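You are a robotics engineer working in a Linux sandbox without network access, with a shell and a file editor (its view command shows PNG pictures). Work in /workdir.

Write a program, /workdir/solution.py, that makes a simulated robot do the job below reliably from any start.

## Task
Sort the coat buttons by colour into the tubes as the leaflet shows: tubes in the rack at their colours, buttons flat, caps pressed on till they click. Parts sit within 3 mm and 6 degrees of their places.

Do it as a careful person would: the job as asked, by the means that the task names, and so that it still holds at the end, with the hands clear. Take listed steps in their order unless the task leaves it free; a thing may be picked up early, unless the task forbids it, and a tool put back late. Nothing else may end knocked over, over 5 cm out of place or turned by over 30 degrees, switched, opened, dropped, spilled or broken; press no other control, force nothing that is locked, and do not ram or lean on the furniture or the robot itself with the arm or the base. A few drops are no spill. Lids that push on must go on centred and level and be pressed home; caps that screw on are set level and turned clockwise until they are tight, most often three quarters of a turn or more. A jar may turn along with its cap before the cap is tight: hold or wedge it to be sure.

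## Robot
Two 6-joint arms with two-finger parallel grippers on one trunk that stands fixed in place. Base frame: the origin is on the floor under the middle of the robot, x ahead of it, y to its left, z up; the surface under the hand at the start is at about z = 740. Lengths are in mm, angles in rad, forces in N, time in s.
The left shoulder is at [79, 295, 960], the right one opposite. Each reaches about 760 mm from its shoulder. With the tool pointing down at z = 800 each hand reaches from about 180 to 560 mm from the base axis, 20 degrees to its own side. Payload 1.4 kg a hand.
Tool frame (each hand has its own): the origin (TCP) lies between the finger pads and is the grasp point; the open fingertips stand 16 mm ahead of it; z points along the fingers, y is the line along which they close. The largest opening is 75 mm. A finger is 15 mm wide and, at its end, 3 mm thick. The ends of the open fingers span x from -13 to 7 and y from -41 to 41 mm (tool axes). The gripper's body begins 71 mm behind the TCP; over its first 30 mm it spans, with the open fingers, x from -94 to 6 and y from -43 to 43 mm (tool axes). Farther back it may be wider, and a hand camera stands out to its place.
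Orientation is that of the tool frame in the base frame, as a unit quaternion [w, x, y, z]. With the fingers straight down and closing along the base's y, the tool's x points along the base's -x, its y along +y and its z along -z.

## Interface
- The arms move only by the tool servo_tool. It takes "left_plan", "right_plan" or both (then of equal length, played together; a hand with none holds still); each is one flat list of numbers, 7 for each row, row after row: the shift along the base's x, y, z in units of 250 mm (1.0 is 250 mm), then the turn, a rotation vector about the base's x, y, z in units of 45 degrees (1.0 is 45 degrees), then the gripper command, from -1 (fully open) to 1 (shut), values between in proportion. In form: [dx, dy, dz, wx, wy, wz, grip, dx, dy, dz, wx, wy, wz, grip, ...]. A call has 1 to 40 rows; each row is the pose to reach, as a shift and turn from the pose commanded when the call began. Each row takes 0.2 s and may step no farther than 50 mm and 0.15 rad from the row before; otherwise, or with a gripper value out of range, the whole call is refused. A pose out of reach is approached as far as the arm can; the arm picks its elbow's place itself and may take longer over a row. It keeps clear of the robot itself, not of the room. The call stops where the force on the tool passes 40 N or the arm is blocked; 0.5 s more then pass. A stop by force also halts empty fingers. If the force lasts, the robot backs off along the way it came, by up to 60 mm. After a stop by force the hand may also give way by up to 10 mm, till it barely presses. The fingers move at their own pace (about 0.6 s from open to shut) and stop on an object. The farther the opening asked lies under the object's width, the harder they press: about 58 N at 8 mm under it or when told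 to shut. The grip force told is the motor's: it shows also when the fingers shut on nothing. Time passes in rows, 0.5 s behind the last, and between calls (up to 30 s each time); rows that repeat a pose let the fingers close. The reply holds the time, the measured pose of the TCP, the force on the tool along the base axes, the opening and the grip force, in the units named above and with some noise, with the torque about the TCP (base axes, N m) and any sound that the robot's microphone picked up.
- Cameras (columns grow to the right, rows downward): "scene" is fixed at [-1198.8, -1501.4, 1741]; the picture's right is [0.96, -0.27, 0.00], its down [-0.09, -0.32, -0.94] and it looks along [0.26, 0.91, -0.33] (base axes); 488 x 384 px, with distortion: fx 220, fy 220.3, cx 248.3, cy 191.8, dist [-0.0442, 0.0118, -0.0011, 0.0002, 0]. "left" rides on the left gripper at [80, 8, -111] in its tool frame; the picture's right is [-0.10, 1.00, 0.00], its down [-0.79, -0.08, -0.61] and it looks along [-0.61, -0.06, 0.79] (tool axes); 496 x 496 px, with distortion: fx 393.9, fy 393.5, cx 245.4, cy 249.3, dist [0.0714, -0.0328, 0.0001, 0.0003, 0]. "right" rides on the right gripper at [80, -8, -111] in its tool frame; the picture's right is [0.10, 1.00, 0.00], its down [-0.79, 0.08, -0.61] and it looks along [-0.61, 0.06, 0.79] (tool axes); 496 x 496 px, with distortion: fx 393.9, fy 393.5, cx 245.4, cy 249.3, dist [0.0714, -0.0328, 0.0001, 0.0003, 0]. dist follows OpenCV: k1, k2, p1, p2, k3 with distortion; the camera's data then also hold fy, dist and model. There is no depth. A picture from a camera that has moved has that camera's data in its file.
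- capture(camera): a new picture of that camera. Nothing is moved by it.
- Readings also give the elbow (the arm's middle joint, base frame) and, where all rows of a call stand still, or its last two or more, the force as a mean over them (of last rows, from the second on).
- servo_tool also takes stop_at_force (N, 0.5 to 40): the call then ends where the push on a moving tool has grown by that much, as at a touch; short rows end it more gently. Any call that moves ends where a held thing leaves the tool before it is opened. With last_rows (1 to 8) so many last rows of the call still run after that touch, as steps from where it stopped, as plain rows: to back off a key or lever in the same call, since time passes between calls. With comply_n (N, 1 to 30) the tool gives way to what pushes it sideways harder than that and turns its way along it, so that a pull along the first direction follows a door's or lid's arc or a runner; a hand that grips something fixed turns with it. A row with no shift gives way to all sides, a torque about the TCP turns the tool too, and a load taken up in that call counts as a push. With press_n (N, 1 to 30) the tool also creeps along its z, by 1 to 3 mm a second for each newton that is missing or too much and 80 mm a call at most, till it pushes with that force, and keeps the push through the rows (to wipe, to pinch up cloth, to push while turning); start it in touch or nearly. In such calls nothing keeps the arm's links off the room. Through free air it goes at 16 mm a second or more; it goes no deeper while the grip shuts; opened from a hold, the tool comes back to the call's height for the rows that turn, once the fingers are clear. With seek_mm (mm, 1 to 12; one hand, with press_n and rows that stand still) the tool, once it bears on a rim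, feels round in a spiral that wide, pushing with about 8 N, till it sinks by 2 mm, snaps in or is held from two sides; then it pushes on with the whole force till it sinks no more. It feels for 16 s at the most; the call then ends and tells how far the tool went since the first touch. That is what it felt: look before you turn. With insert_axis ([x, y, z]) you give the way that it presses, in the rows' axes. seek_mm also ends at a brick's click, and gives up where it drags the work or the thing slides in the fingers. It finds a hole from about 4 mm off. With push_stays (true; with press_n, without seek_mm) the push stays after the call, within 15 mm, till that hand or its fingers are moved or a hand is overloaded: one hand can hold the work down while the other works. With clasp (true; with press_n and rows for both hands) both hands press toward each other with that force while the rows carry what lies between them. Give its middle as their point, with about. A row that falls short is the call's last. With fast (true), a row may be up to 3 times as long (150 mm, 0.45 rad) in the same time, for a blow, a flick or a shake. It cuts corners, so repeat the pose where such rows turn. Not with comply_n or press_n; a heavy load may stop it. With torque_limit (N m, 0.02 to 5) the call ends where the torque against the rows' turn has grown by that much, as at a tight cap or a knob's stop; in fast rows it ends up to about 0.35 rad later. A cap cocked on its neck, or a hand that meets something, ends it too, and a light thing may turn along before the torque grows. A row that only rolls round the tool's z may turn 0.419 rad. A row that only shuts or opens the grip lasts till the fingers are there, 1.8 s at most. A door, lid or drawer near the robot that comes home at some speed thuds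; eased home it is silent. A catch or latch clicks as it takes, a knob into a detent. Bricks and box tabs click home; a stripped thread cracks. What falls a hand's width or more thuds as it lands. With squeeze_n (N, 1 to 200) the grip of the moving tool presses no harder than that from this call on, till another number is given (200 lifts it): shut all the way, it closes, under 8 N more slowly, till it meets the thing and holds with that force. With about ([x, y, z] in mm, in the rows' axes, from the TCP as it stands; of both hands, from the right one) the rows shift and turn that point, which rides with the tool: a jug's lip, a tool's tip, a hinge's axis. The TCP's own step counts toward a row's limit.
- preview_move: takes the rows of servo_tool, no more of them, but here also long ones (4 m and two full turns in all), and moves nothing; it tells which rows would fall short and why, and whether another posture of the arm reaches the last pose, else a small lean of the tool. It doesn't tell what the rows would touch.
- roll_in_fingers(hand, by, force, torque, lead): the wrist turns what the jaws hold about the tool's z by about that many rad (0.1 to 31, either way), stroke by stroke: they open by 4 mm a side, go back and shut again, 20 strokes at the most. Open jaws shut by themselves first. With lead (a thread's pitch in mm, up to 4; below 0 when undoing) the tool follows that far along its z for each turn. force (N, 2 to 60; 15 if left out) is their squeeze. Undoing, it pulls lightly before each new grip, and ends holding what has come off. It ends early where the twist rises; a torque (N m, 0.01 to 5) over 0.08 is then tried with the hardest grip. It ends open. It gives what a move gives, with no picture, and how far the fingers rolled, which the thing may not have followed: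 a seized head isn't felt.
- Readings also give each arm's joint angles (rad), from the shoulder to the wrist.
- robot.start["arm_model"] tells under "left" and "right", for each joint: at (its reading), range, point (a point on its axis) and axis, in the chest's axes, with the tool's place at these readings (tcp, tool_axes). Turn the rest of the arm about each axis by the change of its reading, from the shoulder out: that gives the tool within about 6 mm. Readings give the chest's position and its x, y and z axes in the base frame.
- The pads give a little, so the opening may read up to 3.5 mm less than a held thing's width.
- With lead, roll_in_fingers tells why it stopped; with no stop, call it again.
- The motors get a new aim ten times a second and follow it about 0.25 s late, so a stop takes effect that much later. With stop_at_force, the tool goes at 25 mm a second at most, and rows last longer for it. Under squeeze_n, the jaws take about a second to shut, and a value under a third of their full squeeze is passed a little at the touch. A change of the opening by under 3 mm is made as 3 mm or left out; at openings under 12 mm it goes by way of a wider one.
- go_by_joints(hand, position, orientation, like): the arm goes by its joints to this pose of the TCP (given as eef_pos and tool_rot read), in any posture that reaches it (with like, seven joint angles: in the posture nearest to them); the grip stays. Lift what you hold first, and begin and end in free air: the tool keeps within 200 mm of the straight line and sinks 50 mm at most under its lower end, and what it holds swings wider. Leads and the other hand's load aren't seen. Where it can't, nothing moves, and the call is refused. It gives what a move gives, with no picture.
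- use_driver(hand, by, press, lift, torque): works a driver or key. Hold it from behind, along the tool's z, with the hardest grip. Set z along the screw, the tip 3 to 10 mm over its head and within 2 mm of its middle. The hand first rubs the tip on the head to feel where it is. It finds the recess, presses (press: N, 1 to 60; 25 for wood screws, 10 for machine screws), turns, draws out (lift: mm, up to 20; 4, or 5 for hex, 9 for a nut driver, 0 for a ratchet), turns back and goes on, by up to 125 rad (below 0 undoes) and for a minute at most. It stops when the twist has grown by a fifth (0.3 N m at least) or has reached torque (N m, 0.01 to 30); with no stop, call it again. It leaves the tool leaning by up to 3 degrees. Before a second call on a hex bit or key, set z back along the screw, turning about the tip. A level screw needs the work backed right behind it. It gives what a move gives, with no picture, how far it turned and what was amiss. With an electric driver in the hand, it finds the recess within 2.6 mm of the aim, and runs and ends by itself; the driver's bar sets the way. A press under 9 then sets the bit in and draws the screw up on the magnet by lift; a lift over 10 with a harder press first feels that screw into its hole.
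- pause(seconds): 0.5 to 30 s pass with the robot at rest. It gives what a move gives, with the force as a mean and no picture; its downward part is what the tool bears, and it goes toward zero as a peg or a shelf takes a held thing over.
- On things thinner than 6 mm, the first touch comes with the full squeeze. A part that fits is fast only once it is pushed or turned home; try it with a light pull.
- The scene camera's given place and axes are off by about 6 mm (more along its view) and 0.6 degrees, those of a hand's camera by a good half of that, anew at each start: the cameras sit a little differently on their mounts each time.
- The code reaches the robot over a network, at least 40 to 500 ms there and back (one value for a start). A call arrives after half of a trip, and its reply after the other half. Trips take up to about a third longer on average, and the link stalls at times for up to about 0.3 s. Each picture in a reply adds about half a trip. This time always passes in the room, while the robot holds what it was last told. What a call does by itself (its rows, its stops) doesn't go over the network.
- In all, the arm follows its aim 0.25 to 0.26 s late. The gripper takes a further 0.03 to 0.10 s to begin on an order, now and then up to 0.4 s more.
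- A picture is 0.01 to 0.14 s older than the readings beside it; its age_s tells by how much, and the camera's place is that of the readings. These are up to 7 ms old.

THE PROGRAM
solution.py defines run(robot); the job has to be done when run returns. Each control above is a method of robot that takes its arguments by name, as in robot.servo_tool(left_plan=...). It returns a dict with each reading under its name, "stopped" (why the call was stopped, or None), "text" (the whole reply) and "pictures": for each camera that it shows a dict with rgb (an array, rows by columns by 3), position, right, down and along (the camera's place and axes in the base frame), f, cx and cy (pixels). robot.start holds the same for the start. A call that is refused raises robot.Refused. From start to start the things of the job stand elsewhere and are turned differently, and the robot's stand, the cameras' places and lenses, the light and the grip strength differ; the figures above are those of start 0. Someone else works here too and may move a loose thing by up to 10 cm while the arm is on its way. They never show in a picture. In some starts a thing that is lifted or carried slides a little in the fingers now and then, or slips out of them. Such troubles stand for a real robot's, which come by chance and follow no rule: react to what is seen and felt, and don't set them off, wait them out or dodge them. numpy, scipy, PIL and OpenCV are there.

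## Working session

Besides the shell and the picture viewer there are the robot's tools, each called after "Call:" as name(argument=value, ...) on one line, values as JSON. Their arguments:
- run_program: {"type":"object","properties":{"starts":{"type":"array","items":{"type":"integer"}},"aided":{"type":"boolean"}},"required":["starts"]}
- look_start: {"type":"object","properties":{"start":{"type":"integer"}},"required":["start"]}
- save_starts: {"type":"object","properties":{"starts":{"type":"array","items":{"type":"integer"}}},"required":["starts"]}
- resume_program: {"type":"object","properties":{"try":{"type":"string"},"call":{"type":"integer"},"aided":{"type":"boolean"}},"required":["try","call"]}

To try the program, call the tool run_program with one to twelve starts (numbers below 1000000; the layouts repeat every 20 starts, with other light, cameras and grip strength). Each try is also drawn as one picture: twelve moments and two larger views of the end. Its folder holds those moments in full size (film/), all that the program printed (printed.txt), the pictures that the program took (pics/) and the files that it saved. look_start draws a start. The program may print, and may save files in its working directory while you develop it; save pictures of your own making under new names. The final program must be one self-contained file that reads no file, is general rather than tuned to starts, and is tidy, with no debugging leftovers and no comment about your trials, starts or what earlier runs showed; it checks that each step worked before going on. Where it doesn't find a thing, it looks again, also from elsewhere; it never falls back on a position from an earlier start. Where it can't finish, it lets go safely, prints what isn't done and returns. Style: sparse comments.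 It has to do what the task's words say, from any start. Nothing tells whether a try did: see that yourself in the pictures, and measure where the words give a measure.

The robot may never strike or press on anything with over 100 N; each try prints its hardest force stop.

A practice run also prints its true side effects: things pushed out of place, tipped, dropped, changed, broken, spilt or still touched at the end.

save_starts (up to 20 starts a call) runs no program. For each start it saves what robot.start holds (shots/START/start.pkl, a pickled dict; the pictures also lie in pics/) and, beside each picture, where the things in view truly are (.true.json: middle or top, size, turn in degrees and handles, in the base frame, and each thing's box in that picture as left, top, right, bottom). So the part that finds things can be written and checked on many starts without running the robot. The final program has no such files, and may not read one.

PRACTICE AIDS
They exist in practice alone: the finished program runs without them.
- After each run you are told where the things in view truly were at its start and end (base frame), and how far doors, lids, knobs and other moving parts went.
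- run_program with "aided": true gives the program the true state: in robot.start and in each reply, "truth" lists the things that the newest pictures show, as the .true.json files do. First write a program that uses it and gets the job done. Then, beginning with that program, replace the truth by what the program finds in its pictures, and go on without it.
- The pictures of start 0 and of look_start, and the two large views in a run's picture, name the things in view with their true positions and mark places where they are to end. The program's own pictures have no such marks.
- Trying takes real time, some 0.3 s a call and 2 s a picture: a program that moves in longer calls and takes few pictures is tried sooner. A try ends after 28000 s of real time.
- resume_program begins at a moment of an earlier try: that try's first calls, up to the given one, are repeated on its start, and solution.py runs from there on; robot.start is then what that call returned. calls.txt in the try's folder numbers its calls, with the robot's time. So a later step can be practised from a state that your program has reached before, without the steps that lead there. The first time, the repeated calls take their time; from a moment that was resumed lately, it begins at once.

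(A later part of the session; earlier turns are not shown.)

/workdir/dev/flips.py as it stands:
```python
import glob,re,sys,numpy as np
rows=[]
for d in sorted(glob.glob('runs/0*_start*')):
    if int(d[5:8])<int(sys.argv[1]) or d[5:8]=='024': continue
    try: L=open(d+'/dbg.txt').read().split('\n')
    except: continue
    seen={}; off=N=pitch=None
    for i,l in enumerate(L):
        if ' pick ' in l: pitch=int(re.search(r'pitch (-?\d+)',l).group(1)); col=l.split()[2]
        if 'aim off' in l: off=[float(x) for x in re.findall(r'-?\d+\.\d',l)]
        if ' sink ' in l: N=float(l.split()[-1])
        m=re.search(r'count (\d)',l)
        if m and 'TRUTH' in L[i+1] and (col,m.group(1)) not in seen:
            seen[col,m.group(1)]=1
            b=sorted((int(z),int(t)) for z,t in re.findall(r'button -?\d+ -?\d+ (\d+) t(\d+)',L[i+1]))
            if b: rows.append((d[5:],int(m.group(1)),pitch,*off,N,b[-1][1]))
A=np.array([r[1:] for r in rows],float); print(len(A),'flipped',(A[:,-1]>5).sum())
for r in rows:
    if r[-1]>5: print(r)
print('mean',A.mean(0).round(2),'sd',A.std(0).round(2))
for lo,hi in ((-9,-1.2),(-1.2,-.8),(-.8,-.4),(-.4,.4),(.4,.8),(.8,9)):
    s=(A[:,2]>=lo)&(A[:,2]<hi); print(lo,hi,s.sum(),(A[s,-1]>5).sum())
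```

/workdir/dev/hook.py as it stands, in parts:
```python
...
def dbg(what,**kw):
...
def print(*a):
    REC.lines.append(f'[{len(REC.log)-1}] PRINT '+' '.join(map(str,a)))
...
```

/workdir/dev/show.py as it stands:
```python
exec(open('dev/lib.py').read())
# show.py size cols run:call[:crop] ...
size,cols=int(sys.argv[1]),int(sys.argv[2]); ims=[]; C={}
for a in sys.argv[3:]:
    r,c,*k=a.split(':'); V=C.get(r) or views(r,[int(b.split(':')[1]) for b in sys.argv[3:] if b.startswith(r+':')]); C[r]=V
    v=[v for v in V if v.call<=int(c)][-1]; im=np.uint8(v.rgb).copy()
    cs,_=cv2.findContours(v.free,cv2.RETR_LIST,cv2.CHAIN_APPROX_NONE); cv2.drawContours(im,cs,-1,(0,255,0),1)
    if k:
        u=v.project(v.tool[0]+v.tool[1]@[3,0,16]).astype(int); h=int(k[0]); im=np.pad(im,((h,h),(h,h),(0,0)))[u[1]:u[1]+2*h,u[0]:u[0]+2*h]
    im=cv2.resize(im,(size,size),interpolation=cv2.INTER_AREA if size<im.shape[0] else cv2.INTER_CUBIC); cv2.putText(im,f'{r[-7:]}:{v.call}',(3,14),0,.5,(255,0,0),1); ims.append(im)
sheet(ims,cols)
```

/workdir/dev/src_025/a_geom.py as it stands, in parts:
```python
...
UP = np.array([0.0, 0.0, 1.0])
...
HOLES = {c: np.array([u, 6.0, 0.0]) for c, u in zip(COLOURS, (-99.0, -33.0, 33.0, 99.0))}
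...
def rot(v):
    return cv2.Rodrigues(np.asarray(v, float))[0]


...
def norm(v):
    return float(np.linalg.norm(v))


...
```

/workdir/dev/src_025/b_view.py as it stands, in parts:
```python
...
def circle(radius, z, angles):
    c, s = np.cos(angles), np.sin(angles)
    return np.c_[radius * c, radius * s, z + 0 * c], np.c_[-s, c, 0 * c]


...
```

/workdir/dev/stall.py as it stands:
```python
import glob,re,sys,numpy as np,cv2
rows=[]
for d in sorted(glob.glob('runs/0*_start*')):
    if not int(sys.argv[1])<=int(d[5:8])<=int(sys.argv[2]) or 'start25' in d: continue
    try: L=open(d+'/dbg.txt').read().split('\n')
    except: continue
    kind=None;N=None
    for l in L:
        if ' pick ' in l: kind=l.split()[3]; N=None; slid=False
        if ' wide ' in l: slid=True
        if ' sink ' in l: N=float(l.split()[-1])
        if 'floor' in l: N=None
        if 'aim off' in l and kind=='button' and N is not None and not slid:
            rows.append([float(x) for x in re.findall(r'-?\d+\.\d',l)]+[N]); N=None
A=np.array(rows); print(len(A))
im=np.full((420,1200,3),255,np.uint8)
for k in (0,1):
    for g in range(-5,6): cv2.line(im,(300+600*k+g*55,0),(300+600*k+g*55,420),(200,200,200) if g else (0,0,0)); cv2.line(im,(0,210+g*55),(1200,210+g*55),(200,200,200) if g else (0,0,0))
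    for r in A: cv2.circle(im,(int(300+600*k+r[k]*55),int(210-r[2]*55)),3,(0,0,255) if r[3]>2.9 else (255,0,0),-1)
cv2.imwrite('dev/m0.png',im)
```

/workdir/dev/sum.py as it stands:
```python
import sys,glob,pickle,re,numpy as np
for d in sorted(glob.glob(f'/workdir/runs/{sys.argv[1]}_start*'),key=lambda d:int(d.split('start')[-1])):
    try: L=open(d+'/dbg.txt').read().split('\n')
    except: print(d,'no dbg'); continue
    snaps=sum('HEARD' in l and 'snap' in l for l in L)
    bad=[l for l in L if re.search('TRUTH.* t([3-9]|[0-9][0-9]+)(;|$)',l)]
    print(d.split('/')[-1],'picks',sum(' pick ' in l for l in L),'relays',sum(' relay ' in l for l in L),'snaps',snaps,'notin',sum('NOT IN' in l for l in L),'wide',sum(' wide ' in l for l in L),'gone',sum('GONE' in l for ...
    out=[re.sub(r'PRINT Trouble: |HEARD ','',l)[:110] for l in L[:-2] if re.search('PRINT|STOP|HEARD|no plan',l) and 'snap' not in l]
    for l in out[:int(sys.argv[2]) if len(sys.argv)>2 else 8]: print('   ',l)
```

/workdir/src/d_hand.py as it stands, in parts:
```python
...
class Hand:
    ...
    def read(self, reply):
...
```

Call:
run_program(starts=[25,27,23,26,28,29], aided=true)

```text
start 25: the program ran to its end; ended at 842 s after 755 calls; force stops 0; side effects: none; picture: runs/026_start25/film.png
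truly, at the start (base frame, mm): tube rack middle [437.0, 3.0, 752.0], turned -81.0 degrees; blue-banded tube middle [393.0, -262.0, 763.0], turned -107.0 degrees; coat button middle [339.0, 330.0, 747.0], turned -29.0 degrees; coat button middle [432.0, 286.0, 747.0], turned -80.0 degrees; coat button middle [294.0, 214.0, 747.0], turned -81.0 degrees; yellow-banded tube middle [255.0, -219.0, 763.0], turned -107.0 degrees; coat button middle [457.0, 346.0, 747.0], turned -38.0 degrees; coat button middle [317.0, 271.0, 747.0], turned -42.0 degrees; coat button middle [412.0, 225.0, 747.0], turned -2.0 degrees; pink-banded tube middle [461.0, -284.0, 763.0], turned -107.0 degrees; coat button middle [373.0, 280.0, 747.0], turned -38.0 degrees; coat button middle [465.0, 233.0, 747.0], turned -40.0 degrees; cream-banded tube middle [324.0, -241.0, 763.0], turned -107.0 degrees; coat button middle [400.0, 339.0, 747.0], turned -62.0 degrees; coat button middle [353.0, 217.0, 747.0], turned -83.0 degrees; tube cap middle [303.0, -309.0, 751.0], turned -107.0 degrees
truly, at the end (base frame, mm): tube rack middle [437.0, 3.0, 752.0], turned -81.0 degrees; blue-banded tube middle [427.0, 102.0, 771.0], turned -68.0 degrees; coat button middle [428.0, 102.0, 765.0], turned -60.0 degrees; coat button middle [426.0, 103.0, 771.0], turned -95.0 degrees; yellow-banded tube middle [437.0, 37.0, 771.0], turned -140.0 degrees; coat button middle [437.0, 35.0, 765.0], turned -92.0 degrees; coat button middle [436.0, 37.0, 771.0], turned -71.0 degrees; pink-banded tube middle [448.0, -28.0, 771.0], turned -79.0 degrees; coat button middle [447.0, -28.0, 765.0], turned -124.0 degrees; coat button middle [448.0, -28.0, 771.0], turned 37.0 degrees; coat button middle [449.0, -28.0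, 759.0], turned -101.0 degrees; cream-banded tube middle [458.0, -94.0, 771.0], turned -93.0 degrees; coat button middle [459.0, -94.0, 759.0], turned -116.0 degrees; coat button middle [458.0, -95.0, 765.0], turned -129.0 degrees; tube cap middle [303.0, -309.0, 751.0], turned -107.0 degrees; tube cap middle [440.0, -352.0, 751.0], turned -107.0 degrees

start 27: the program ran to its end; ended at 915 s after 796 calls; force stops 0; side effects: none; picture: runs/026_start27/film.png
truly, at the start (base frame, mm): tube rack middle [359.0, 63.0, 752.0], turned 49.0 degrees; blue-banded tube middle [396.0, -165.0, 763.0], turned -91.0 degrees; coat button middle [348.0, 392.0, 747.0], turned -40.0 degrees; coat button middle [431.0, 332.0, 747.0], turned -91.0 degrees; coat button middle [283.0, 286.0, 747.0], turned -91.0 degrees; yellow-banded tube middle [252.0, -162.0, 763.0], turned -91.0 degrees; coat button middle [467.0, 387.0, 747.0], turned -48.0 degrees; coat button middle [316.0, 338.0, 747.0], turned -53.0 degrees; coat button middle [401.0, 276.0, 747.0], turned -12.0 degrees; pink-banded tube middle [468.0, -166.0, 763.0], turned -91.0 degrees; coat button middle [294.0, 397.0, 747.0], turned -38.0 degrees; coat button middle [373.0, 337.0, 747.0], turned -48.0 degrees; coat button middle [454.0, 274.0, 747.0], turned -50.0 degrees; cream-banded tube middle [324.0, -163.0, 763.0], turned -91.0 degrees; coat button middle [410.0, 390.0, 747.0], turned -72.0 degrees; coat button middle [342.0, 279.0, 747.0], turned -94.0 degrees
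truly, at the end (base frame, mm): tube rack middle [359.0, 63.0, 752.0], turned 49.0 degrees; blue-banded tube middle [288.0, -7.0, 771.0], turned -59.0 degrees; coat button middle [288.0, -6.0, 765.0], turned -113.0 degrees; coat button middle [287.0, -6.0, 771.0], turned -131.0 degrees; yellow-banded tube middle [332.0, 42.0, 771.0], turned -77.0 degrees; coat button middle [332.0, 43.0, 771.0], turned -104.0 degrees; coat button middle [331.0, 42.0, 759.0], turned -101.0 degrees; coat button middle [332.0, 41.0, 765.0], turned -55.0 degrees; pink-banded tube middle [375.0, 92.0, 771.0], turned -59.0 degrees; coat button middle [375.0, 91.0, 771.0], turned -97.0 degrees; coat button middle [375.0, 91.0, 765.0], turned -86.0 degrees; coat button middle [375.0, 91.0, 759.0], turned -82.0 degrees; cream-banded tube middle [419.0, 141.0, 771.0], turned -55.0 degrees; coat button middle [417.0, 146.0, 770.0], turned -155.0 degrees; coat button middle [422.0, 138.0, 770.0], turned -153.0 degrees; tube cap middle [323.0, -234.0, 751.0], turned -91.0 degrees

start 23: the program ran to its end; ended at 813 s after 849 calls; force stops 0; side effects: none; picture: runs/026_start23/film.png
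truly, at the start (base frame, mm): tube rack middle [326.0, -89.0, 752.0], turned 161.0 degrees; blue-banded tube middle [466.0, -366.0, 763.0], turned -100.0 degrees; coat button middle [358.0, 197.0, 747.0], turned -37.0 degrees; coat button middle [444.0, 141.0, 747.0], turned -88.0 degrees; coat button middle [298.0, 89.0, 747.0], turned -89.0 degrees; yellow-banded tube middle [324.0, -340.0, 763.0], turned -100.0 degrees; coat button middle [478.0, 197.0, 747.0], turned -46.0 degrees; coat button middle [329.0, 142.0, 747.0], turned -50.0 degrees; coat button middle [416.0, 83.0, 747.0], turned -10.0 degrees; pink-banded tube middle [537.0, -379.0, 763.0], turned -100.0 degrees; coat button middle [304.0, 200.0, 747.0], turned -36.0 degrees; coat button middle [385.0, 143.0, 747.0], turned -46.0 degrees; coat button middle [469.0, 84.0, 747.0], turned -48.0 degrees; cream-banded tube middle [395.0, -353.0, 763.0], turned -100.0 degrees; coat button middle [420.0, 197.0, 747.0], turned -70.0 degrees; coat button middle [357.0, 84.0, 747.0], turned -91.0 degrees
truly, at the end (base frame, mm): tube rack middle [326.0, -90.0, 752.0], turned 161.0 degrees; blue-banded tube middle [418.0, -128.0, 771.0], turned -64.0 degrees; coat button middle [417.0, -129.0, 765.0], turned -69.0 degrees; coat button middle [417.0, -129.0, 771.0], turned -110.0 degrees; coat button middle [417.0, -129.0, 759.0], turned -122.0 degrees; yellow-banded tube middle [356.0, -107.0, 771.0], turned -58.0 degrees; coat button middle [356.0, -106.0, 771.0], turned -87.0 degrees; coat button middle [356.0, -105.0, 765.0], turned -81.0 degrees; pink-banded tube middle [292.0, -85.0, 771.0], turned -49.0 degrees; coat button middle [292.0, -86.0, 765.0], turned -71.0 degrees; coat button middle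 [292.0, -85.0, 771.0], turned -80.0 degrees; cream-banded tube middle [231.0, -62.0, 771.0], turned -37.0 degrees; coat button middle [230.0, -63.0, 765.0], turned -120.0 degrees; coat button middle [231.0, -61.0, 759.0], turned -126.0 degrees; tube cap middle [382.0, -423.0, 751.0], turned -100.0 degrees; tube cap middle [524.0, -449.0, 751.0], turned -100.0 degrees

start 26: the program ran to its end; ended at 1118 s after 859 calls; force stops 0; side effects: none; picture: runs/026_start26/film.png
truly, at the start (base frame, mm): tube rack middle [380.0, -101.0, 752.0], turned -27.0 degrees; blue-banded tube middle [564.0, -367.0, 763.0], turned -106.0 degrees; coat button middle [395.0, 235.0, 747.0], turned -55.0 degrees; coat button middle [460.0, 156.0, 747.0], turned -106.0 degrees; coat button middle [305.0, 151.0, 747.0], turned -107.0 degrees; yellow-banded tube middle [425.0, -328.0, 763.0], turned -106.0 degrees; coat button middle [350.0, 192.0, 747.0], turned -68.0 degrees; coat button middle [416.0, 110.0, 747.0], turned -27.0 degrees; pink-banded tube middle [633.0, -386.0, 763.0], turned -106.0 degrees; coat button middle [345.0, 255.0, 747.0], turned -53.0 degrees; coat button middle [405.0, 175.0, 747.0], turned -64.0 degrees; coat button middle [467.0, 94.0, 747.0], turned -65.0 degrees; cream-banded tube middle [495.0, -347.0, 763.0], turned -106.0 degrees; coat button middle [454.0, 217.0, 747.0], turned -88.0 degrees; coat button middle [360.0, 128.0, 747.0], turned -109.0 degrees; tube cap middle [476.0, -416.0, 751.0], turned -106.0 degrees
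truly, at the end (base frame, mm): tube rack middle [379.0, -102.0, 752.0], turned -27.0 degrees; blue-banded tube middle [294.0, -52.0, 771.0], turned -52.0 degrees; coat button middle [294.0, -52.0, 765.0], turned -102.0 degrees; coat button middle [295.0, -53.0, 771.0], turned -143.0 degrees; coat button middle [294.0, -51.0, 759.0], turned -139.0 degrees; yellow-banded tube middle [352.0, -81.0, 771.0], turned -64.0 degrees; coat button middle [352.0, -82.0, 771.0], turned -111.0 degrees; coat button middle [352.0, -82.0, 765.0], turned -106.0 degrees; coat button middle [351.0, -81.0, 759.0], turned -55.0 degrees; pink-banded tube middle [412.0, -112.0, 771.0], turned -68.0 degrees; coat button middle [411.0, -112.0, 759.0], turned -98.0 degrees; coat button middle [413.0, -112.0, 771.0], turned -103.0 degrees; coat button middle [412.0, -111.0, 765.0], turned -90.0 degrees; cream-banded tube middle [471.0, -141.0, 771.0], turned -79.0 degrees; coat button middle [470.0, -141.0, 765.0], turned -152.0 degrees; coat button middle [469.0, -141.0, 759.0], turned -150.0 degrees

start 28: the program ran to its end; ended at 956 s after 724 calls; force stops 0; side effects: none; picture: runs/026_start28/film.png
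truly, at the start (base frame, mm): tube rack middle [345.0, 8.0, 752.0], turned 170.0 degrees; blue-banded tube middle [466.0, -174.0, 763.0], turned -82.0 degrees; coat button middle [323.0, 337.0, 747.0], turned -37.0 degrees; coat button middle [410.0, 281.0, 747.0], turned -88.0 degrees; yellow-banded tube middle [324.0, -194.0, 763.0], turned -82.0 degrees; coat button middle [443.0, 338.0, 747.0], turned -45.0 degrees; coat button middle [294.0, 282.0, 747.0], turned -50.0 degrees; coat button middle [382.0, 224.0, 747.0], turned -9.0 degrees; coat button middle [351.0, 283.0, 747.0], turned -46.0 degrees; coat button middle [435.0, 225.0, 747.0], turned -47.0 degrees; cream-banded tube middle [395.0, -184.0, 763.0], turned -82.0 degrees; coat button middle [385.0, 338.0, 747.0], turned -70.0 degrees; coat button middle [323.0, 224.0, 747.0], turned -91.0 degrees; tube cap middle [405.0, -254.0, 751.0], turned -82.0 degrees; tube cap middle [548.0, -234.0, 751.0], turned -82.0 degrees; tube cap middle [334.0, -265.0, 751.0], turned -82.0 degrees
truly, at the end (base frame, mm): tube rack middle [345.0, 8.0, 752.0], turned 170.0 degrees; blue-banded tube middle [441.0, -15.0, 771.0], turned -63.0 degrees; coat button middle [441.0, -16.0, 771.0], turned -85.0 degrees; coat button middle [442.0, -15.0, 765.0], turned -75.0 degrees; yellow-banded tube middle [376.0, -4.0, 771.0], turned -60.0 degrees; coat button middle [375.0, -3.0, 765.0], turned -81.0 degrees; coat button middle [377.0, -3.0, 771.0], turned -38.0 degrees; pink-banded tube middle [311.0, 7.0, 771.0], turned -49.0 degrees; coat button middle [310.0, 8.0, 765.0], turned -148.0 degrees; coat button middle [312.0, 8.0, 771.0], turned -92.0 degrees; cream-banded tube middle [246.0, 19.0, 771.0], turned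 -42.0 degrees; coat button middle [245.0, 21.0, 759.0], turned -132.0 degrees; coat button middle [247.0, 19.0, 765.0], turned -139.0 degrees; tube cap middle [405.0, -254.0, 751.0], turned -82.0 degrees; tube cap middle [548.0, -234.0, 751.0], turned -82.0 degrees; tube cap middle [334.0, -265.0, 751.0], turned -82.0 degrees

start 29: the program ran to its end; ended at 818 s after 787 calls; force stops 0; side effects: none; picture: runs/026_start29/film.png
truly, at the start (base frame, mm): tube rack middle [411.0, -43.0, 752.0], turned 168.0 degrees; blue-banded tube middle [423.0, -247.0, 763.0], turned -75.0 degrees; coat button middle [391.0, 248.0, 747.0], turned -35.0 degrees; coat button middle [478.0, 195.0, 747.0], turned -87.0 degrees; coat button middle [334.0, 139.0, 747.0], turned -87.0 degrees; yellow-banded tube middle [284.0, -284.0, 763.0], turned -75.0 degrees; coat button middle [363.0, 192.0, 747.0], turned -49.0 degrees; coat button middle [452.0, 137.0, 747.0], turned -8.0 degrees; coat button middle [337.0, 250.0, 747.0], turned -34.0 degrees; coat button middle [419.0, 195.0, 747.0], turned -44.0 degrees; coat button middle [505.0, 139.0, 747.0], turned -46.0 degrees; cream-banded tube middle [353.0, -266.0, 763.0], turned -75.0 degrees; coat button middle [452.0, 251.0, 747.0], turned -68.0 degrees; coat button middle [393.0, 135.0, 747.0], turned -89.0 degrees; tube cap middle [372.0, -334.0, 751.0], turned -75.0 degrees; tube cap middle [511.0, -297.0, 751.0], turned -75.0 degrees
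truly, at the end (base frame, mm): tube rack middle [411.0, -43.0, 752.0], turned 168.0 degrees; blue-banded tube middle [507.0, -70.0, 771.0], turned -54.0 degrees; coat button middle [507.0, -71.0, 771.0], turned -69.0 degrees; coat button middle [506.0, -69.0, 765.0], turned -101.0 degrees; coat button middle [506.0, -69.0, 759.0], turned 171.0 degrees; yellow-banded tube middle [443.0, -56.0, 771.0], turned -45.0 degrees; coat button middle [443.0, -56.0, 759.0], turned -81.0 degrees; coat button middle [444.0, -56.0, 765.0], turned -67.0 degrees; coat button middle [443.0, -54.0, 771.0], turned -22.0 degrees; pink-banded tube middle [377.0, -42.0, 771.0], turned -44.0 degrees; coat button middle [377.0, -41.0, 771.0], turned -74.0 degrees; coat button middle [377.0, -42.0, 765.0], turned -65.0 degrees; cream-banded tube middle [313.0, -27.0, 771.0], turned -32.0 degrees; coat button middle [312.0, -26.0, 765.0], turned -127.0 degrees; tube cap middle [372.0, -334.0, 751.0], turned -75.0 degrees; tube cap middle [511.0, -297.0, 751.0], turned -75.0 degrees
```

```bash
cd /workdir; python3 dev/sum.py 026 5 | cut -c1-150; grep -h mount runs/026*/dbg.txt | cut -c1-80; python3 dev/flips.py 26 | head -8; python3 dev/stall.py 26 26; grep -B16 "count 1" runs/026_start27/dbg.txt | tail -17 | cut -c1-170
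```

```text
026_start23 picks 17 relays 0 snaps 0 notin 1 wide 8 gone 0 tilted 0 [849] PRINT Not done: the blue cap has not clicked; the yellow cap has not clicke
    [667] the pink button was missed
    [749] the cream button was missed
026_start25 picks 15 relays 0 snaps 0 notin 2 wide 11 gone 0 tilted 0 [755] PRINT Not done: the blue cap has not clicked; the yellow cap has not click
026_start26 picks 17 relays 1 snaps 0 notin 4 wide 13 gone 0 tilted 0 [859] PRINT Not done: the blue cap has not clicked; the yellow cap has not click
    [75] a pose is out of reach
026_start27 picks 16 relays 0 snaps 0 notin 2 wide 15 gone 1 tilted 4 [796] PRINT Not done: the blue cap has not clicked; the yellow cap has not click
026_start28 picks 15 relays 0 snaps 0 notin 1 wide 8 gone 0 tilted 0 [724] PRINT Not done: the blue cap has not clicked; the yellow cap has not clicke
026_start29 picks 15 relays 0 snaps 0 notin 2 wide 12 gone 0 tilted 3 [787] PRINT Not done: the blue cap has not clicked; the yellow cap has not click
[13] mount [ 1.4 -2.0 -3.6] miss 0.01 n [4, 5]
[42] mount [ 2.4  0.1 -2.8] miss 0.10 n [6, 3]
[19] mount [-0.7  0.4 -2.2] miss 0.30 n [8, 7]
[42] mount [-1.0 -2.4  1.7] miss 0.00 n [3, 3]
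[13] mount [-1.2  0.2  3.0] miss 0.04 n [4, 6]
[38] mount [ 2.3 -1.0  0.3] miss 0.15 n [3, 3]
[9] mount [ 4.4  1.9 -1.5] miss 0.00 n [3, 4]
[40] mount [ 2.0 -2.6  0.4] miss 0.03 n [6, 7]
[13] mount [-2.9  2.1  3.5] miss 0.17 n [6, 4]
[38] mount [4.2 3.0 1.1] miss 0.03 n [3, 5]
[15] mount [ 0.5 -1.0 -0.1] miss 0.00 n [4, 4]
[42] mount [-6.6 -0.1  2.6] miss 0.21 n [5, 4]
66 flipped 3
('026_start27', 1, 0, -0.6, 0.8, -3.3, 4.7, 104)
('026_start27', 2, 0, 0.5, 0.1, -2.0, 5.3, 102)
('026_start29', 1, 14, 0.4, 0.3, 0.3, 3.4, 180)
mean [ 1.91  7.52 -0.07 -0.   -1.99  3.65  5.85] sd [ 0.79  8.55  0.9   0.64  1.2   0.76 27.9 ]
-9 -1.2 7 0
-1.2 -0.8 6 0
-0.8 -0.4 8 1
38
[683] pick cream button left pitch 0 swing 0.0
[686]   see cream button [-2.7 -1.1  0.1] z 743.7
[690]   see cream button [-2.2  0.1  2.6] z 746.3
[699]     sink 5.4 4.4 2.6 0.2 -1.2 -1.7 -1.9 | xy [-0.7 -0.7] worst [0.9 0.7] N 6.2
[699]   floor -1.9
[700]   see cream button [1.1 0.4 0.0] z 744.3
[704]   grip miss [1.1 0.4 0.2] width 26.7
[709]   held [ 0.8 -0.2  0.1] tilt -0.1 share 0.64 seen 0.68 w 26.7
[709]   wide [ 1.9 -0.1 -1.0] tilt [0.7 3.0 0.1] share 0.84 n 39 53
[709]   aim off [-2.1 -0.1 22.4]
[712]   held [-0.0 -0.1 -0.0] tilt 0.0 share 0.74 seen 0.69 w 26.7
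[712]   wide [ 2.0 -0.2 -2.7] tilt [ 0.4 -2.9  0.1] share 0.84 n 46 52
[712]   aim off [-0.2 -1.3  6.3]
[724]     sink 6.3 4.6 3.1 1.1 2.5 2.5 1.8 1.9 0.3 -1.6 -3.6 -3.7 -3.9 | xy [-1.1  0.6] worst [1.1 1.0] N 4.7
[725]   held [ 0.1 -0.1 -0.0] tilt -0.1 share 0.82 seen 0.69 w 26.7
[725]   aim off [-0.6  0.8 -3.3]
[729]   count 1 [ 6.3  5.1  5.1 -1.0]
```

View /workdir/dev/m0.png

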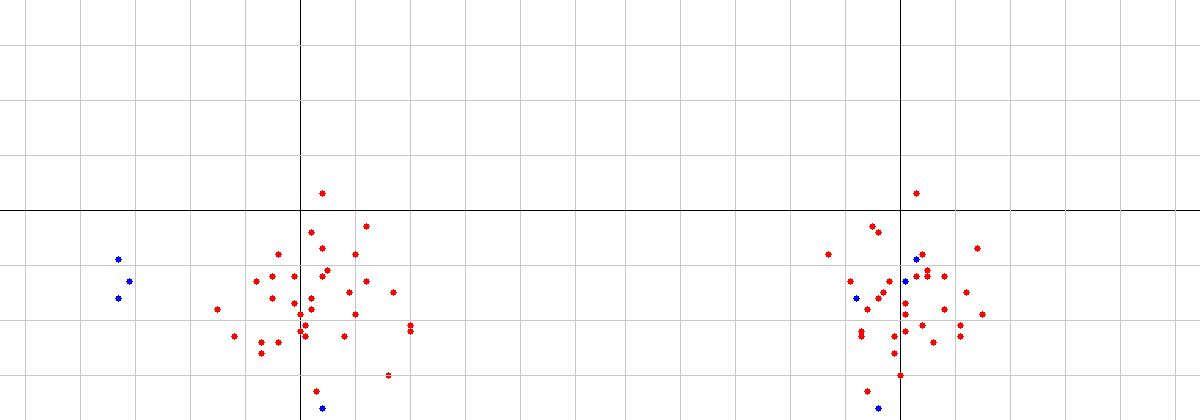

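```bash
cd /workdir && n=$(grep -n "t180" runs/026_start29/dbg.txt | head -1 | cut -d: -f1); sed -n "$((n-17)),${n}p" runs/026_start29/dbg.txt | cut -c1-170; c=$(sed -n "${n}p" runs/026_start29/dbg.txt | cut -d']' -f1 | tr -d '['); python3 dev/show.py 330 4 026_start27:700:70 026_start27:709:70 026_start27:725:70 026_start27:729:70 026_start29:$((c-4)):70 026_start29:$c:70 026_start27:732:120 026_start27:735:120
```

```text
[225]   TRUTH tube 312 -27 771 t0
[232] loose blb2 335 132, blb3 481 183, yeb3 515 239, blb3 395 239, yeb3 367 184, crb3 395 126, crb3 460 239, pib3 344 241, yeb2 454 127, pib2 507 127, pib2 424 185
[235] pick blue button right pitch 14 swing 0.0
[238]   see blue button [ 1.4 -3.3  0.4] z 744.2
[241]   see blue button [ 0.8  0.1 -0.4] z 743.9
[249]     sink 6.7 3.1 1.6 1.8 1.3 1.1 1.4 | xy [ 0.1 -0.8] worst [0.0 0.0] N 3.8
[249]   floor 0.8
[250]   see blue button [-0.8  0.1 -0.0] z 744.7
[255]   grip miss [-2.0 -0.8 -1.5] width 26.2
[260]   held [-0.6  0.0 -0.1] tilt 0.0 share 1.00 seen 0.68 w 26.2
[260]   aim off [-2.4  2.0 23.2]
[263]   held [-0.5  0.0 -0.1] tilt 0.3 share 1.00 seen 0.67 w 26.2
[263]   aim off [-0.8 -0.7  6.1]
[279]     sink 6.1 0.0 2.4 2.8 2.4 0.6 1.4 1.1 1.6 0.8 0.3 0.2 0.2 0.6 0.4 -0.1 -0.2 | xy [ 0.1 -0.0] worst [3.8 1.0] N 3.4
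[280]   held [-0.5 -0.0 -0.1] tilt 0.2 share 0.98 seen 0.67 w 26.2
[280]   aim off [0.4 0.3 0.3]
[284]   count 1 [10.1  2.1 -4.5 -1.6]
[284]   TRUTH tube 506 -70 771 t0; button 506 -68 759 t180
```

View /workdir/dev/m0.png

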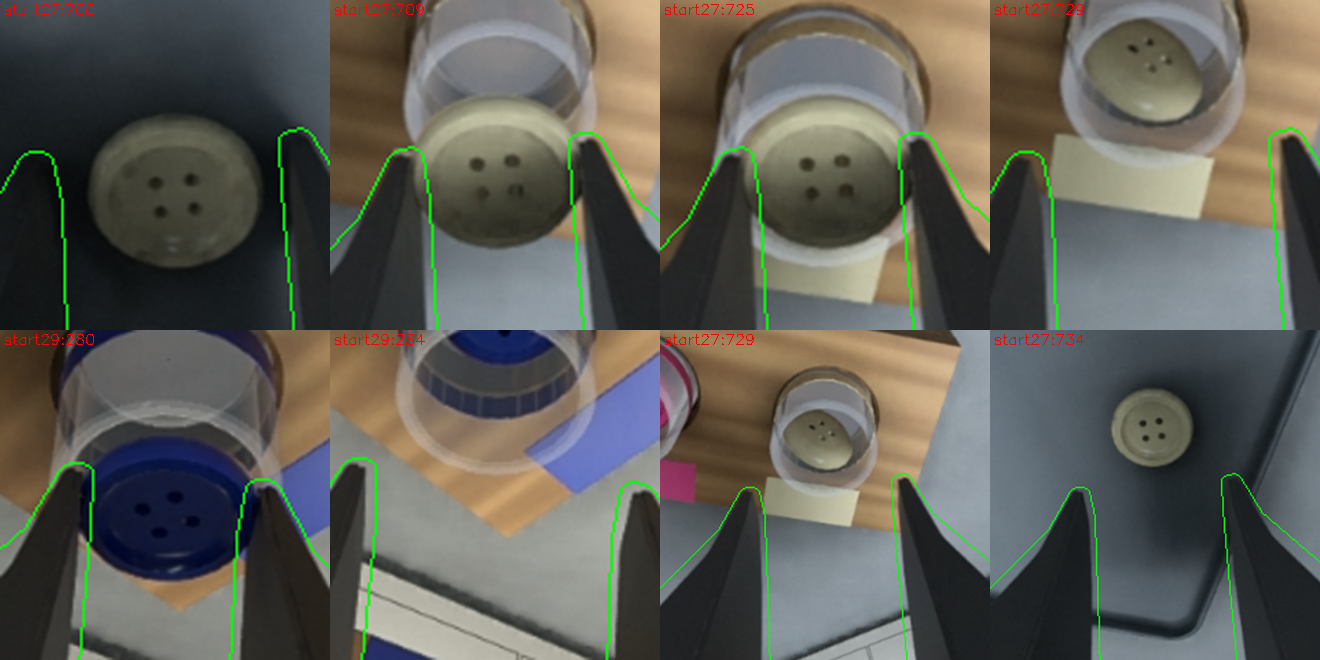

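```bash
cd /workdir && cat > dev/drops.py <<'EOF'
import glob,pickle,sys,numpy as np,os
rows=[]
for d in sorted(glob.glob('runs/0*_start*')):
    if not int(sys.argv[1])<=int(d[5:8])<=int(sys.argv[2]): continue
    if os.path.exists(d+'/drops.pkl'): rows+=pickle.load(open(d+'/drops.pkl','rb')); continue
    log,notes=pickle.load(open(d+'/log.pkl','rb')); R=[]; last=None; N=0
    for n in notes:
        if n['tag']=='path' and n['name']=='sink': N=n['path'][-1][3]
        if n['tag']=='aim' and n['kind']=='button': last=dict(n,N=N)
        if n['tag']=='view' and last and n['held'] is None:
            near=lambda T:sorted([t for t in T or [] if 'button' in t['name'] and np.hypot(*(np.array(t['centre'])-last['hole'])[:2])<14],key=lambda t:t['centre'][2])
            a,b=near(last['truth']),near(log[n['call']][2].get('truth'))
            if a and b and a[-1]['centre'][2]>785:
                h=last['heading']; c,s=np.cos(h),np.sin(h); r=last['rel']
                R.append(dict(run=d[5:],call=last['call'],off=(c*r[0]+s*r[1],c*r[1]-s*r[0],r[2]),pitch=np.degrees(last['pitch']),N=last['N'],a=a[-1],b=b[-1],h=h))
            last=None
    pickle.dump(R,open(d+'/drops.pkl','wb')); rows+=R
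pickle.dump(rows,open('dev/drops.pkl','wb')); print(len(rows),rows[0])
EOF
python3 dev/drops.py 23 26
```

```text
161 {'run': '023_start10', 'call': 305, 'off': (np.float64(-0.4753333497325651), np.float64(-0.04898704279130654), np.float64(-0.2013563061187824)), 'pitch': np.float64(6.6055521286389425), 'N': np.float64(3.0082901856887747), 'a': {'name': 'coat button', 'centre': [514.0, 142.0, 793.0], 'size': [28.0, 28.0, 6.0], 'yaw': -105.0, 'tilt': 1, 'foot_top_z': [790.0, 796.0]}, 'b': {'name': 'coat button', 'centre': [514.0, 142.0, 759.0], 'size': [28.0, 28.0, 6.0], 'yaw': -109.0, 'tilt': 0, 'foot_top_z': [756.0, 762.0]}, 'h': np.float64(-0.33350531463921285)}
```

```bash
cd /workdir && cat > dev/drops2.py <<'EOF'
import pickle,numpy as np,cv2
R=pickle.load(open('dev/drops.pkl','rb'))
im=np.full((440,1320,3),255,np.uint8)
for k in range(3):
    for g in range(-3,4): cv2.line(im,(220+440*k+g*55,0),(220+440*k+g*55,440),(200,200,200) if g else (0,0,0)); cv2.line(im,(440*k+30,220+g*55),(440*k+410,220+g*55),(200,200,200) if g else (0,0,0))
S=[]
for r in R:
    dy=abs((r['b']['yaw']-r['a']['yaw']+180)%360-180); bad=r['b']['tilt']>5
    k=0 if r['run'][:3]=='024' else 1 if r['run'][:3]<'026' else 2
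    col=(0,0,255) if bad else (0,160,0) if dy<=2 else (255,0,0) if dy<=8 else (0,160,255)
    cv2.circle(im,(int(220+440*k+r['off'][0]*55),int(220-r['off'][1]*55)),6 if bad else 4,col,-1)
    S.append((k,dy,r['a']['tilt'],r['a']['centre'][2]-793,r['off'][2],r['N']))
cv2.imwrite('dev/m0.png',im); S=np.array(S)
for k in range(3):
    s=S[S[:,0]==k]
    if len(s): print(k,len(s),'dyaw pct',np.percentile(s[:,1],[25,50,75,90]),'tilt',np.percentile(s[:,2],[50,75,90,100]),'true z',s[:,3].mean().round(2),s[:,3].std().round(2),'meas-true z',(s[:,4]-s[:,3]).mean().round(2),(s[:,4]-s[:,3]).std().round(2))
for r in R:
    if r['b']['tilt']>5: print(r['run'],r['call'],np.round(r['off'],1),r['a']['centre'],r['a']['tilt'],r['b']['tilt'])
EOF
python3 dev/drops2.py
```

```text
0 9 dyaw pct [ 1.   5.   8.  37.4] tilt [0. 1. 1. 1.] true z -0.56 1.26 meas-true z 0.41 0.25
1 106 dyaw pct [ 1.  3.  6. 23.] tilt [ 1.  1.  2. 13.] true z -0.45 1.01 meas-true z -0.23 1.15
2 46 dyaw pct [1. 2. 6. 7.] tilt [ 1.   1.   1.5 10. ] true z -1.96 0.81 meas-true z -0.17 1.08
024_start9 558 [-7.3 -0.6  0.4] [371.0, -37.0, 793.0] 1 180
025_start21 603 [-1.5 -0.3 -0.5] [408.0, 200.0, 795.0] 0 180
025_start33 579 [-1.3 -1.1 -1.4] [413.0, -15.0, 793.0] 1 82
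025_start33 623 [-0.1 -1.3 -1.1] [414.0, -16.0, 793.0] 1 82
```

View /workdir/dev/m0.png

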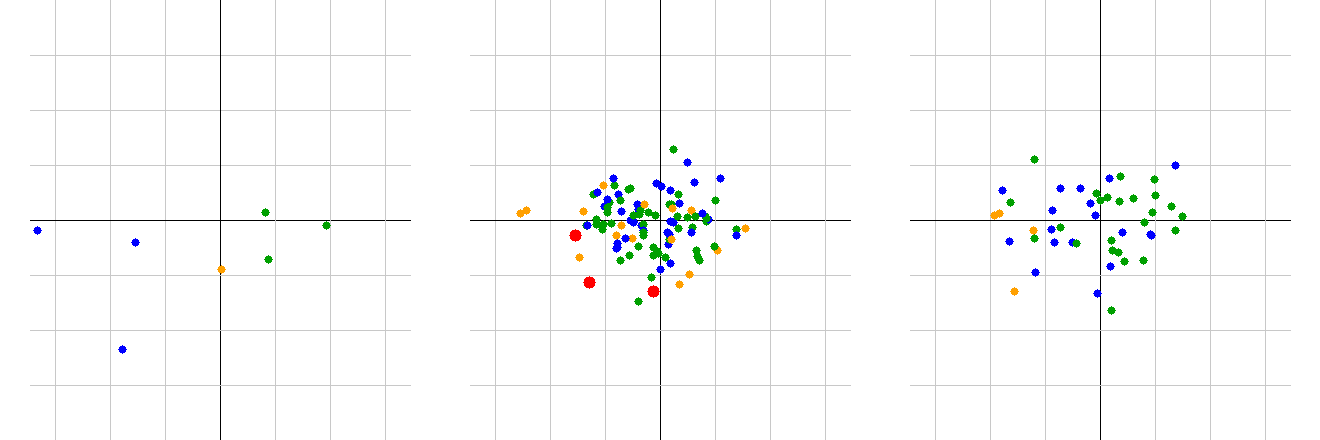

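```bash
cd /workdir && cat > dev/aimerr2.py <<'EOF'
import glob,pickle,sys,numpy as np,os,re,cv2
rows=[]
for d in sorted(glob.glob('runs/0*_start*')):
    if not int(sys.argv[1])<=int(d[5:8])<=int(sys.argv[2]) or d.endswith('025_start25'): continue
    if not os.path.exists(d+'/aims.pkl'):
        log,notes=pickle.load(open(d+'/log.pkl','rb')); R=[]
        L=open(d+'/dbg.txt').read().split('\n'); picks=[int(l[1:l.index(']')]) for l in L if ' pick ' in l]
        wides=[int(l[1:l.index(']')]) for l in L if ' wide ' in l]
        for n in notes:
            if n['tag']!='aim' or n['kind']!='button' or n['rel'][2]>3: continue
            T=n['truth']; near=lambda w:sorted([t for t in T if w in t['name'] and np.hypot(*(np.array(t['centre'])-n['hole'])[:2])<20],key=lambda t:t['centre'][2])
            b,t=near('button'),near('banded')
            if not b or not t or b[-1]['centre'][2]<785: continue
            r=np.array(b[-1]['centre'])-t[0]['centre']-[0,0,22]; h=n['heading']; Q=np.array([[np.cos(h),np.sin(h),0],[-np.sin(h),np.cos(h),0],[0,0,1]])
            p=max(c for c in picks if c<n['call'])
            R.append((d[5:],n['call'],*(Q@n['rel']),*(Q@r),np.degrees(n['pitch']),sum(p<c<=n['call'] for c in wides),b[-1]['tilt'],t[0]['tilt']))
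        pickle.dump(R,open(d+'/aims.pkl','wb'))
    rows+=pickle.load(open(d+'/aims.pkl','rb'))
A=np.array([r[2:] for r in rows]); E=A[:,:3]-A[:,3:6]; np.set_printoptions(precision=2,suppress=True)
for name,s in (('plain',A[:,7]==0),('wide',A[:,7]>0)): print(name,s.sum(),'mean',E[s].mean(0),'sd',E[s].std(0),'corr xz',np.corrcoef(E[s,0],E[s,2])[0,1].round(2))
for run in sorted({r[0] for r in rows}):
    s=np.array([r[0]==run for r in rows])&(A[:,7]==0)
    if s.sum()>2: print(run,s.sum(),'mean',E[s].mean(0),'sd',E[s].std(0))
for r in rows:
    if r[:2] in (('026_start27',725),('026_start29',280)): print(r[:2],np.array(r[2:]))
EOF
python3 dev/aimerr2.py 23 26
```

```text
plain 154 mean [0.18 0.02 0.1 ] sd [0.69 0.41 0.58] corr xz -0.6
wide 127 mean [ 0.13 -0.   -0.31] sd [1.49 0.46 1.51] corr xz -0.81
023_start10 4 mean [ 0.58 -0.06 -0.24] sd [0.22 0.46 0.35]
023_start14 4 mean [ 0.68 -0.32  0.05] sd [0.27 0.2  0.32]
023_start3 17 mean [ 0.23 -0.08 -0.2 ] sd [0.66 0.44 0.4 ]
023_start6 6 mean [ 1.16  0.37 -0.67] sd [0.24 0.39 0.41]
024_start11 11 mean [0.43 0.04 0.14] sd [0.56 0.42 0.33]
024_start8 10 mean [ 0.46 -0.01  0.5 ] sd [0.67 0.24 0.32]
024_start9 9 mean [-0.22 -0.04  0.53] sd [0.7  0.39 0.46]
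025_start20 10 mean [-0.15 -0.16  0.31] sd [0.46 0.6  0.3 ]
025_start21 7 mean [ 0.24  0.3  -0.25] sd [0.48 0.38 0.49]
025_start22 11 mean [-0.06 -0.01  0.35] sd [0.41 0.31 0.37]
025_start24 3 mean [ 0.3   0.31 -0.12] sd [0.13 0.39 0.35]
025_start27 7 mean [ 0.38 -0.09 -0.57] sd [0.35 0.37 0.11]
025_start32 7 mean [-0.75  0.18  0.8 ] sd [0.96 0.36 0.6 ]
025_start33 4 mean [ 0.89  0.16 -0.5 ] sd [0.97 0.56 1.16]
026_start23 8 mean [-0.06  0.06  0.3 ] sd [0.49 0.36 0.5 ]
026_start25 6 mean [-0.07  0.02  0.39] sd [0.35 0.39 0.35]
026_start26 8 mean [ 0.07 -0.16  0.46] sd [0.5  0.23 0.61]
026_start27 6 mean [ 0.35  0.06 -0.52] sd [0.5  0.33 0.27]
026_start28 8 mean [0.12 0.01 0.04] sd [0.7  0.32 0.34]
026_start29 8 mean [-0.02  0.1   0.34] sd [0.62 0.36 0.27]
('026_start27', 725) [-0.64  0.77 -3.33 -3.55  0.61 -1.    0.37  2.    0.    0.  ]
('026_start29', 280) [ 0.44  0.3   0.32  0.    0.    0.   14.55  0.    1.    0.  ]
```

```bash
cd /workdir && cat > dev/mkheld.py <<'EOF'
exec(open('dev/lib.py').read())
for d in sorted(glob.glob('runs/0*_start*')):
    if not int(sys.argv[1])<=int(d[5:8])<=int(sys.argv[2]) or d.endswith('025_start25') or os.path.exists(d+'/held.pkl'): continue
    log,notes=pickle.load(open(d+'/log.pkl','rb')); R=[]; first=None; vn=None
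    for n in notes:
        if n['tag']=='view':
            vn=n
            if n['held'] is None: first=None
            elif first is None: first=n['held']; k=0; pick=n['call']
        if n['tag']=='aim' and vn['held']:
            T=n['truth']; p,Q=vn['tool']; kind=n['kind']; guess=p+Q@vn['held'][2]
            word={'button':'button','tube':'banded','cap':'cap'}[kind]; half={'button':3,'tube':19,'cap':7.5}[kind]
            b=sorted([t for t in T if word in t['name']],key=lambda t:norm(t['centre']-guess-UP*half))
            rk=[t for t in T if 'rack' in t['name']]
            if not b or not rk or norm(b[0]['centre']-guess-UP*half)>15: continue
            tb=[t for t in T if 'banded' in t['name'] and np.hypot(*(t['centre']-n['hole'])[:2])<12] if kind!='tube' else []
            hole=np.array(tb[0]['centre'])-UP*19 if tb else np.array(rk[0]['centre'])+rot(UP*np.radians(rk[0]['yaw']))@HOLES[n['colour']]
            true=np.array(b[0]['centre'])-UP*half-hole+n['hole']
            pic=dict(log[vn['call']][2]['pictures'][vn['hand']]); pic['rgb']=cv2.imencode('.png',np.uint8(pic['rgb']))[1]
            R.append(dict(run=d[5:],call=vn['call'],pick=pick,k=k,kind=kind,colour=n['colour'],gripped=first[2],R=first[3],true=(true-p)@Q,tilt=b[0]['tilt'],n=vn,pic=pic,rel=n['rel'],hole=n['hole'],thole=hole)); k+=1
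    pickle.dump(R,open(d+'/held.pkl','wb'))
EOF
python3 dev/mkheld.py 23 26; cat > dev/t45.py <<'EOF'
exec(open('dev/lib.py').read())
D=[r for f in sorted(glob.glob('runs/*/held.pkl')) for r in pickle.load(open(f,'rb'))]
for kind in ('button','tube','cap'):
    G={}
    for r in D:
        if r['kind']==kind: G.setdefault((r['run'],r['pick']),[]).append(np.r_[(r['true']-r['gripped'])@r['R'],r['tilt']])
    A=np.array([g[min(1,len(g)-1)] for g in G.values()]); print(kind,len(G),'median',np.median(A,0),'pct x',np.percentile(A[:,0],[2,10,50,90,98]),'z',np.percentile(A[:,2],[2,10,50,90,98]))
    for key,g in G.items():
        g=np.array(g)
        if np.abs(g[:,[0,2]]).max()>3 or g[:,3].max()>4: print('  ',key,' | '.join('%.0f %.0f t%d'%(a[0],a[2],a[3]) for a in g[:7]))
EOF
python3 dev/t45.py
```

```text
button 182 median [ 0.04  0.05 -0.11  1.  ] pct x [-2.1  -1.03  0.04  1.41  2.41] z [-1.55 -1.01 -0.11  0.93  1.78]
   ('023_start10', 484) 2 -0 t0 | 2 -1 t1 | 2 -0 t0 | 2 -0 t0 | 1 1 t0 | 1 1 t0 | 0 1 t0
   ('023_start10', 654) 1 0 t0 | 1 -0 t1 | -1 1 t1 | -1 -0 t6 | -0 -1 t4 | 1 -0 t1 | 1 -0 t1
   ('023_start10', 830) 1 0 t0 | 1 -0 t1 | 2 1 t1 | 1 -0 t0 | 1 1 t0 | 1 -0 t5 | 1 1 t0
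   ('023_start10', 1209) 3 -1 t1 | 2 -1 t1 | 3 1 t1
   ('023_start14', 404) -0 1 t1 | -0 -1 t1 | 1 -0 t8 | 1 -1 t10 | 1 -1 t9 | 0 -1 t9 | 0 -0 t9
   ('023_start14', 553) -1 1 t1 | -0 -0 t1 | -0 0 t5
   ('023_start3', 499) 3 1 t1 | 1 0 t1 | 2 0 t1
   ('023_start3', 760) 1 1 t1 | 2 -1 t0 | 2 -0 t1 | 1 -0 t0 | 1 1 t0 | 2 0 t0 | 2 0 t0
   ('023_start6', 672) -0 0 t1 | -0 1 t1 | -4 0 t6 | -2 -0 t1 | -2 -0 t1
   ('023_start6', 805) 2 -0 t0 | 2 -0 t0 | 2 -1 t1 | 2 -1 t7 | 1 0 t1 | 1 -1 t1 | 2 0 t0
   ('025_start20', 711) 1 0 t1 | 1 -0 t1 | 1 -0 t0 | 3 -1 t0 | 2 1 t3
   ('025_start20', 822) 5 1 t0 | 5 -0 t1 | 8 1 t2 | 9 1 t1 | 8 1 t1 | 8 1 t1 | 8 1 t1
   ('025_start27', 720) 0 2 t0 | -1 2 t0 | 1 1 t1 | 1 0 t13 | 0 0 t13 | 1 1 t13
   ('025_start33', 573) -3 3 t1 | -2 2 t1 | -1 1 t1
   ('026_start23', 257) -3 -2 t0 | -3 -1 t1 | -2 -1 t1
   ('026_start23', 501) 2 -0 t0 | 1 -1 t1 | 0 -1 t1 | -1 1 t12 | -0 -0 t1 | 0 -1 t1 | -1 0 t1
   ('026_start25', 587) 2 0 t1 | 2 -0 t1 | 1 -0 t1 | 2 -0 t1 | 2 0 t1 | 1 -0 t10 | 3 -1 t9
   ('026_start25', 730) 1 -1 t1 | 1 -1 t1 | 4 0 t2
   ('026_start26', 268) -3 -1 t1 | -2 -0 t1 | -2 -1 t1
   ('026_start26', 667) -0 -1 t1 | -0 -0 t1 | 3 0 t3
   ('026_start29', 749) 3 0 t0 | 3 1 t0 | 2 1 t1 | 3 1 t14 | 1 1 t14 | 3 0 t4 | 3 0 t4
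tube 62 median [-0.34  0.1   0.1   0.  ] pct x [-1.91 -1.15 -0.34  0.94  1.5 ] z [-1.49 -0.78  0.1   1.27  1.83]
   ('023_start10', 100) 4 -1 t1 | 2 0 t0 | 2 0 t0
cap 22 median [ 0.62  0.18 -0.82  1.  ] pct x [-1.64 -1.    0.62  1.26  1.84] z [-3.59 -2.59 -0.82  0.24  0.83]
   ('025_start33', 913) 1 -2 t1 | 1 -3 t0 | 1 -2 t1 | -1 -2 t0 | -0 -3 t1
   ('025_start33', 1011) -1 -4 t2 | -1 -4 t3 | 0 -4 t3
```

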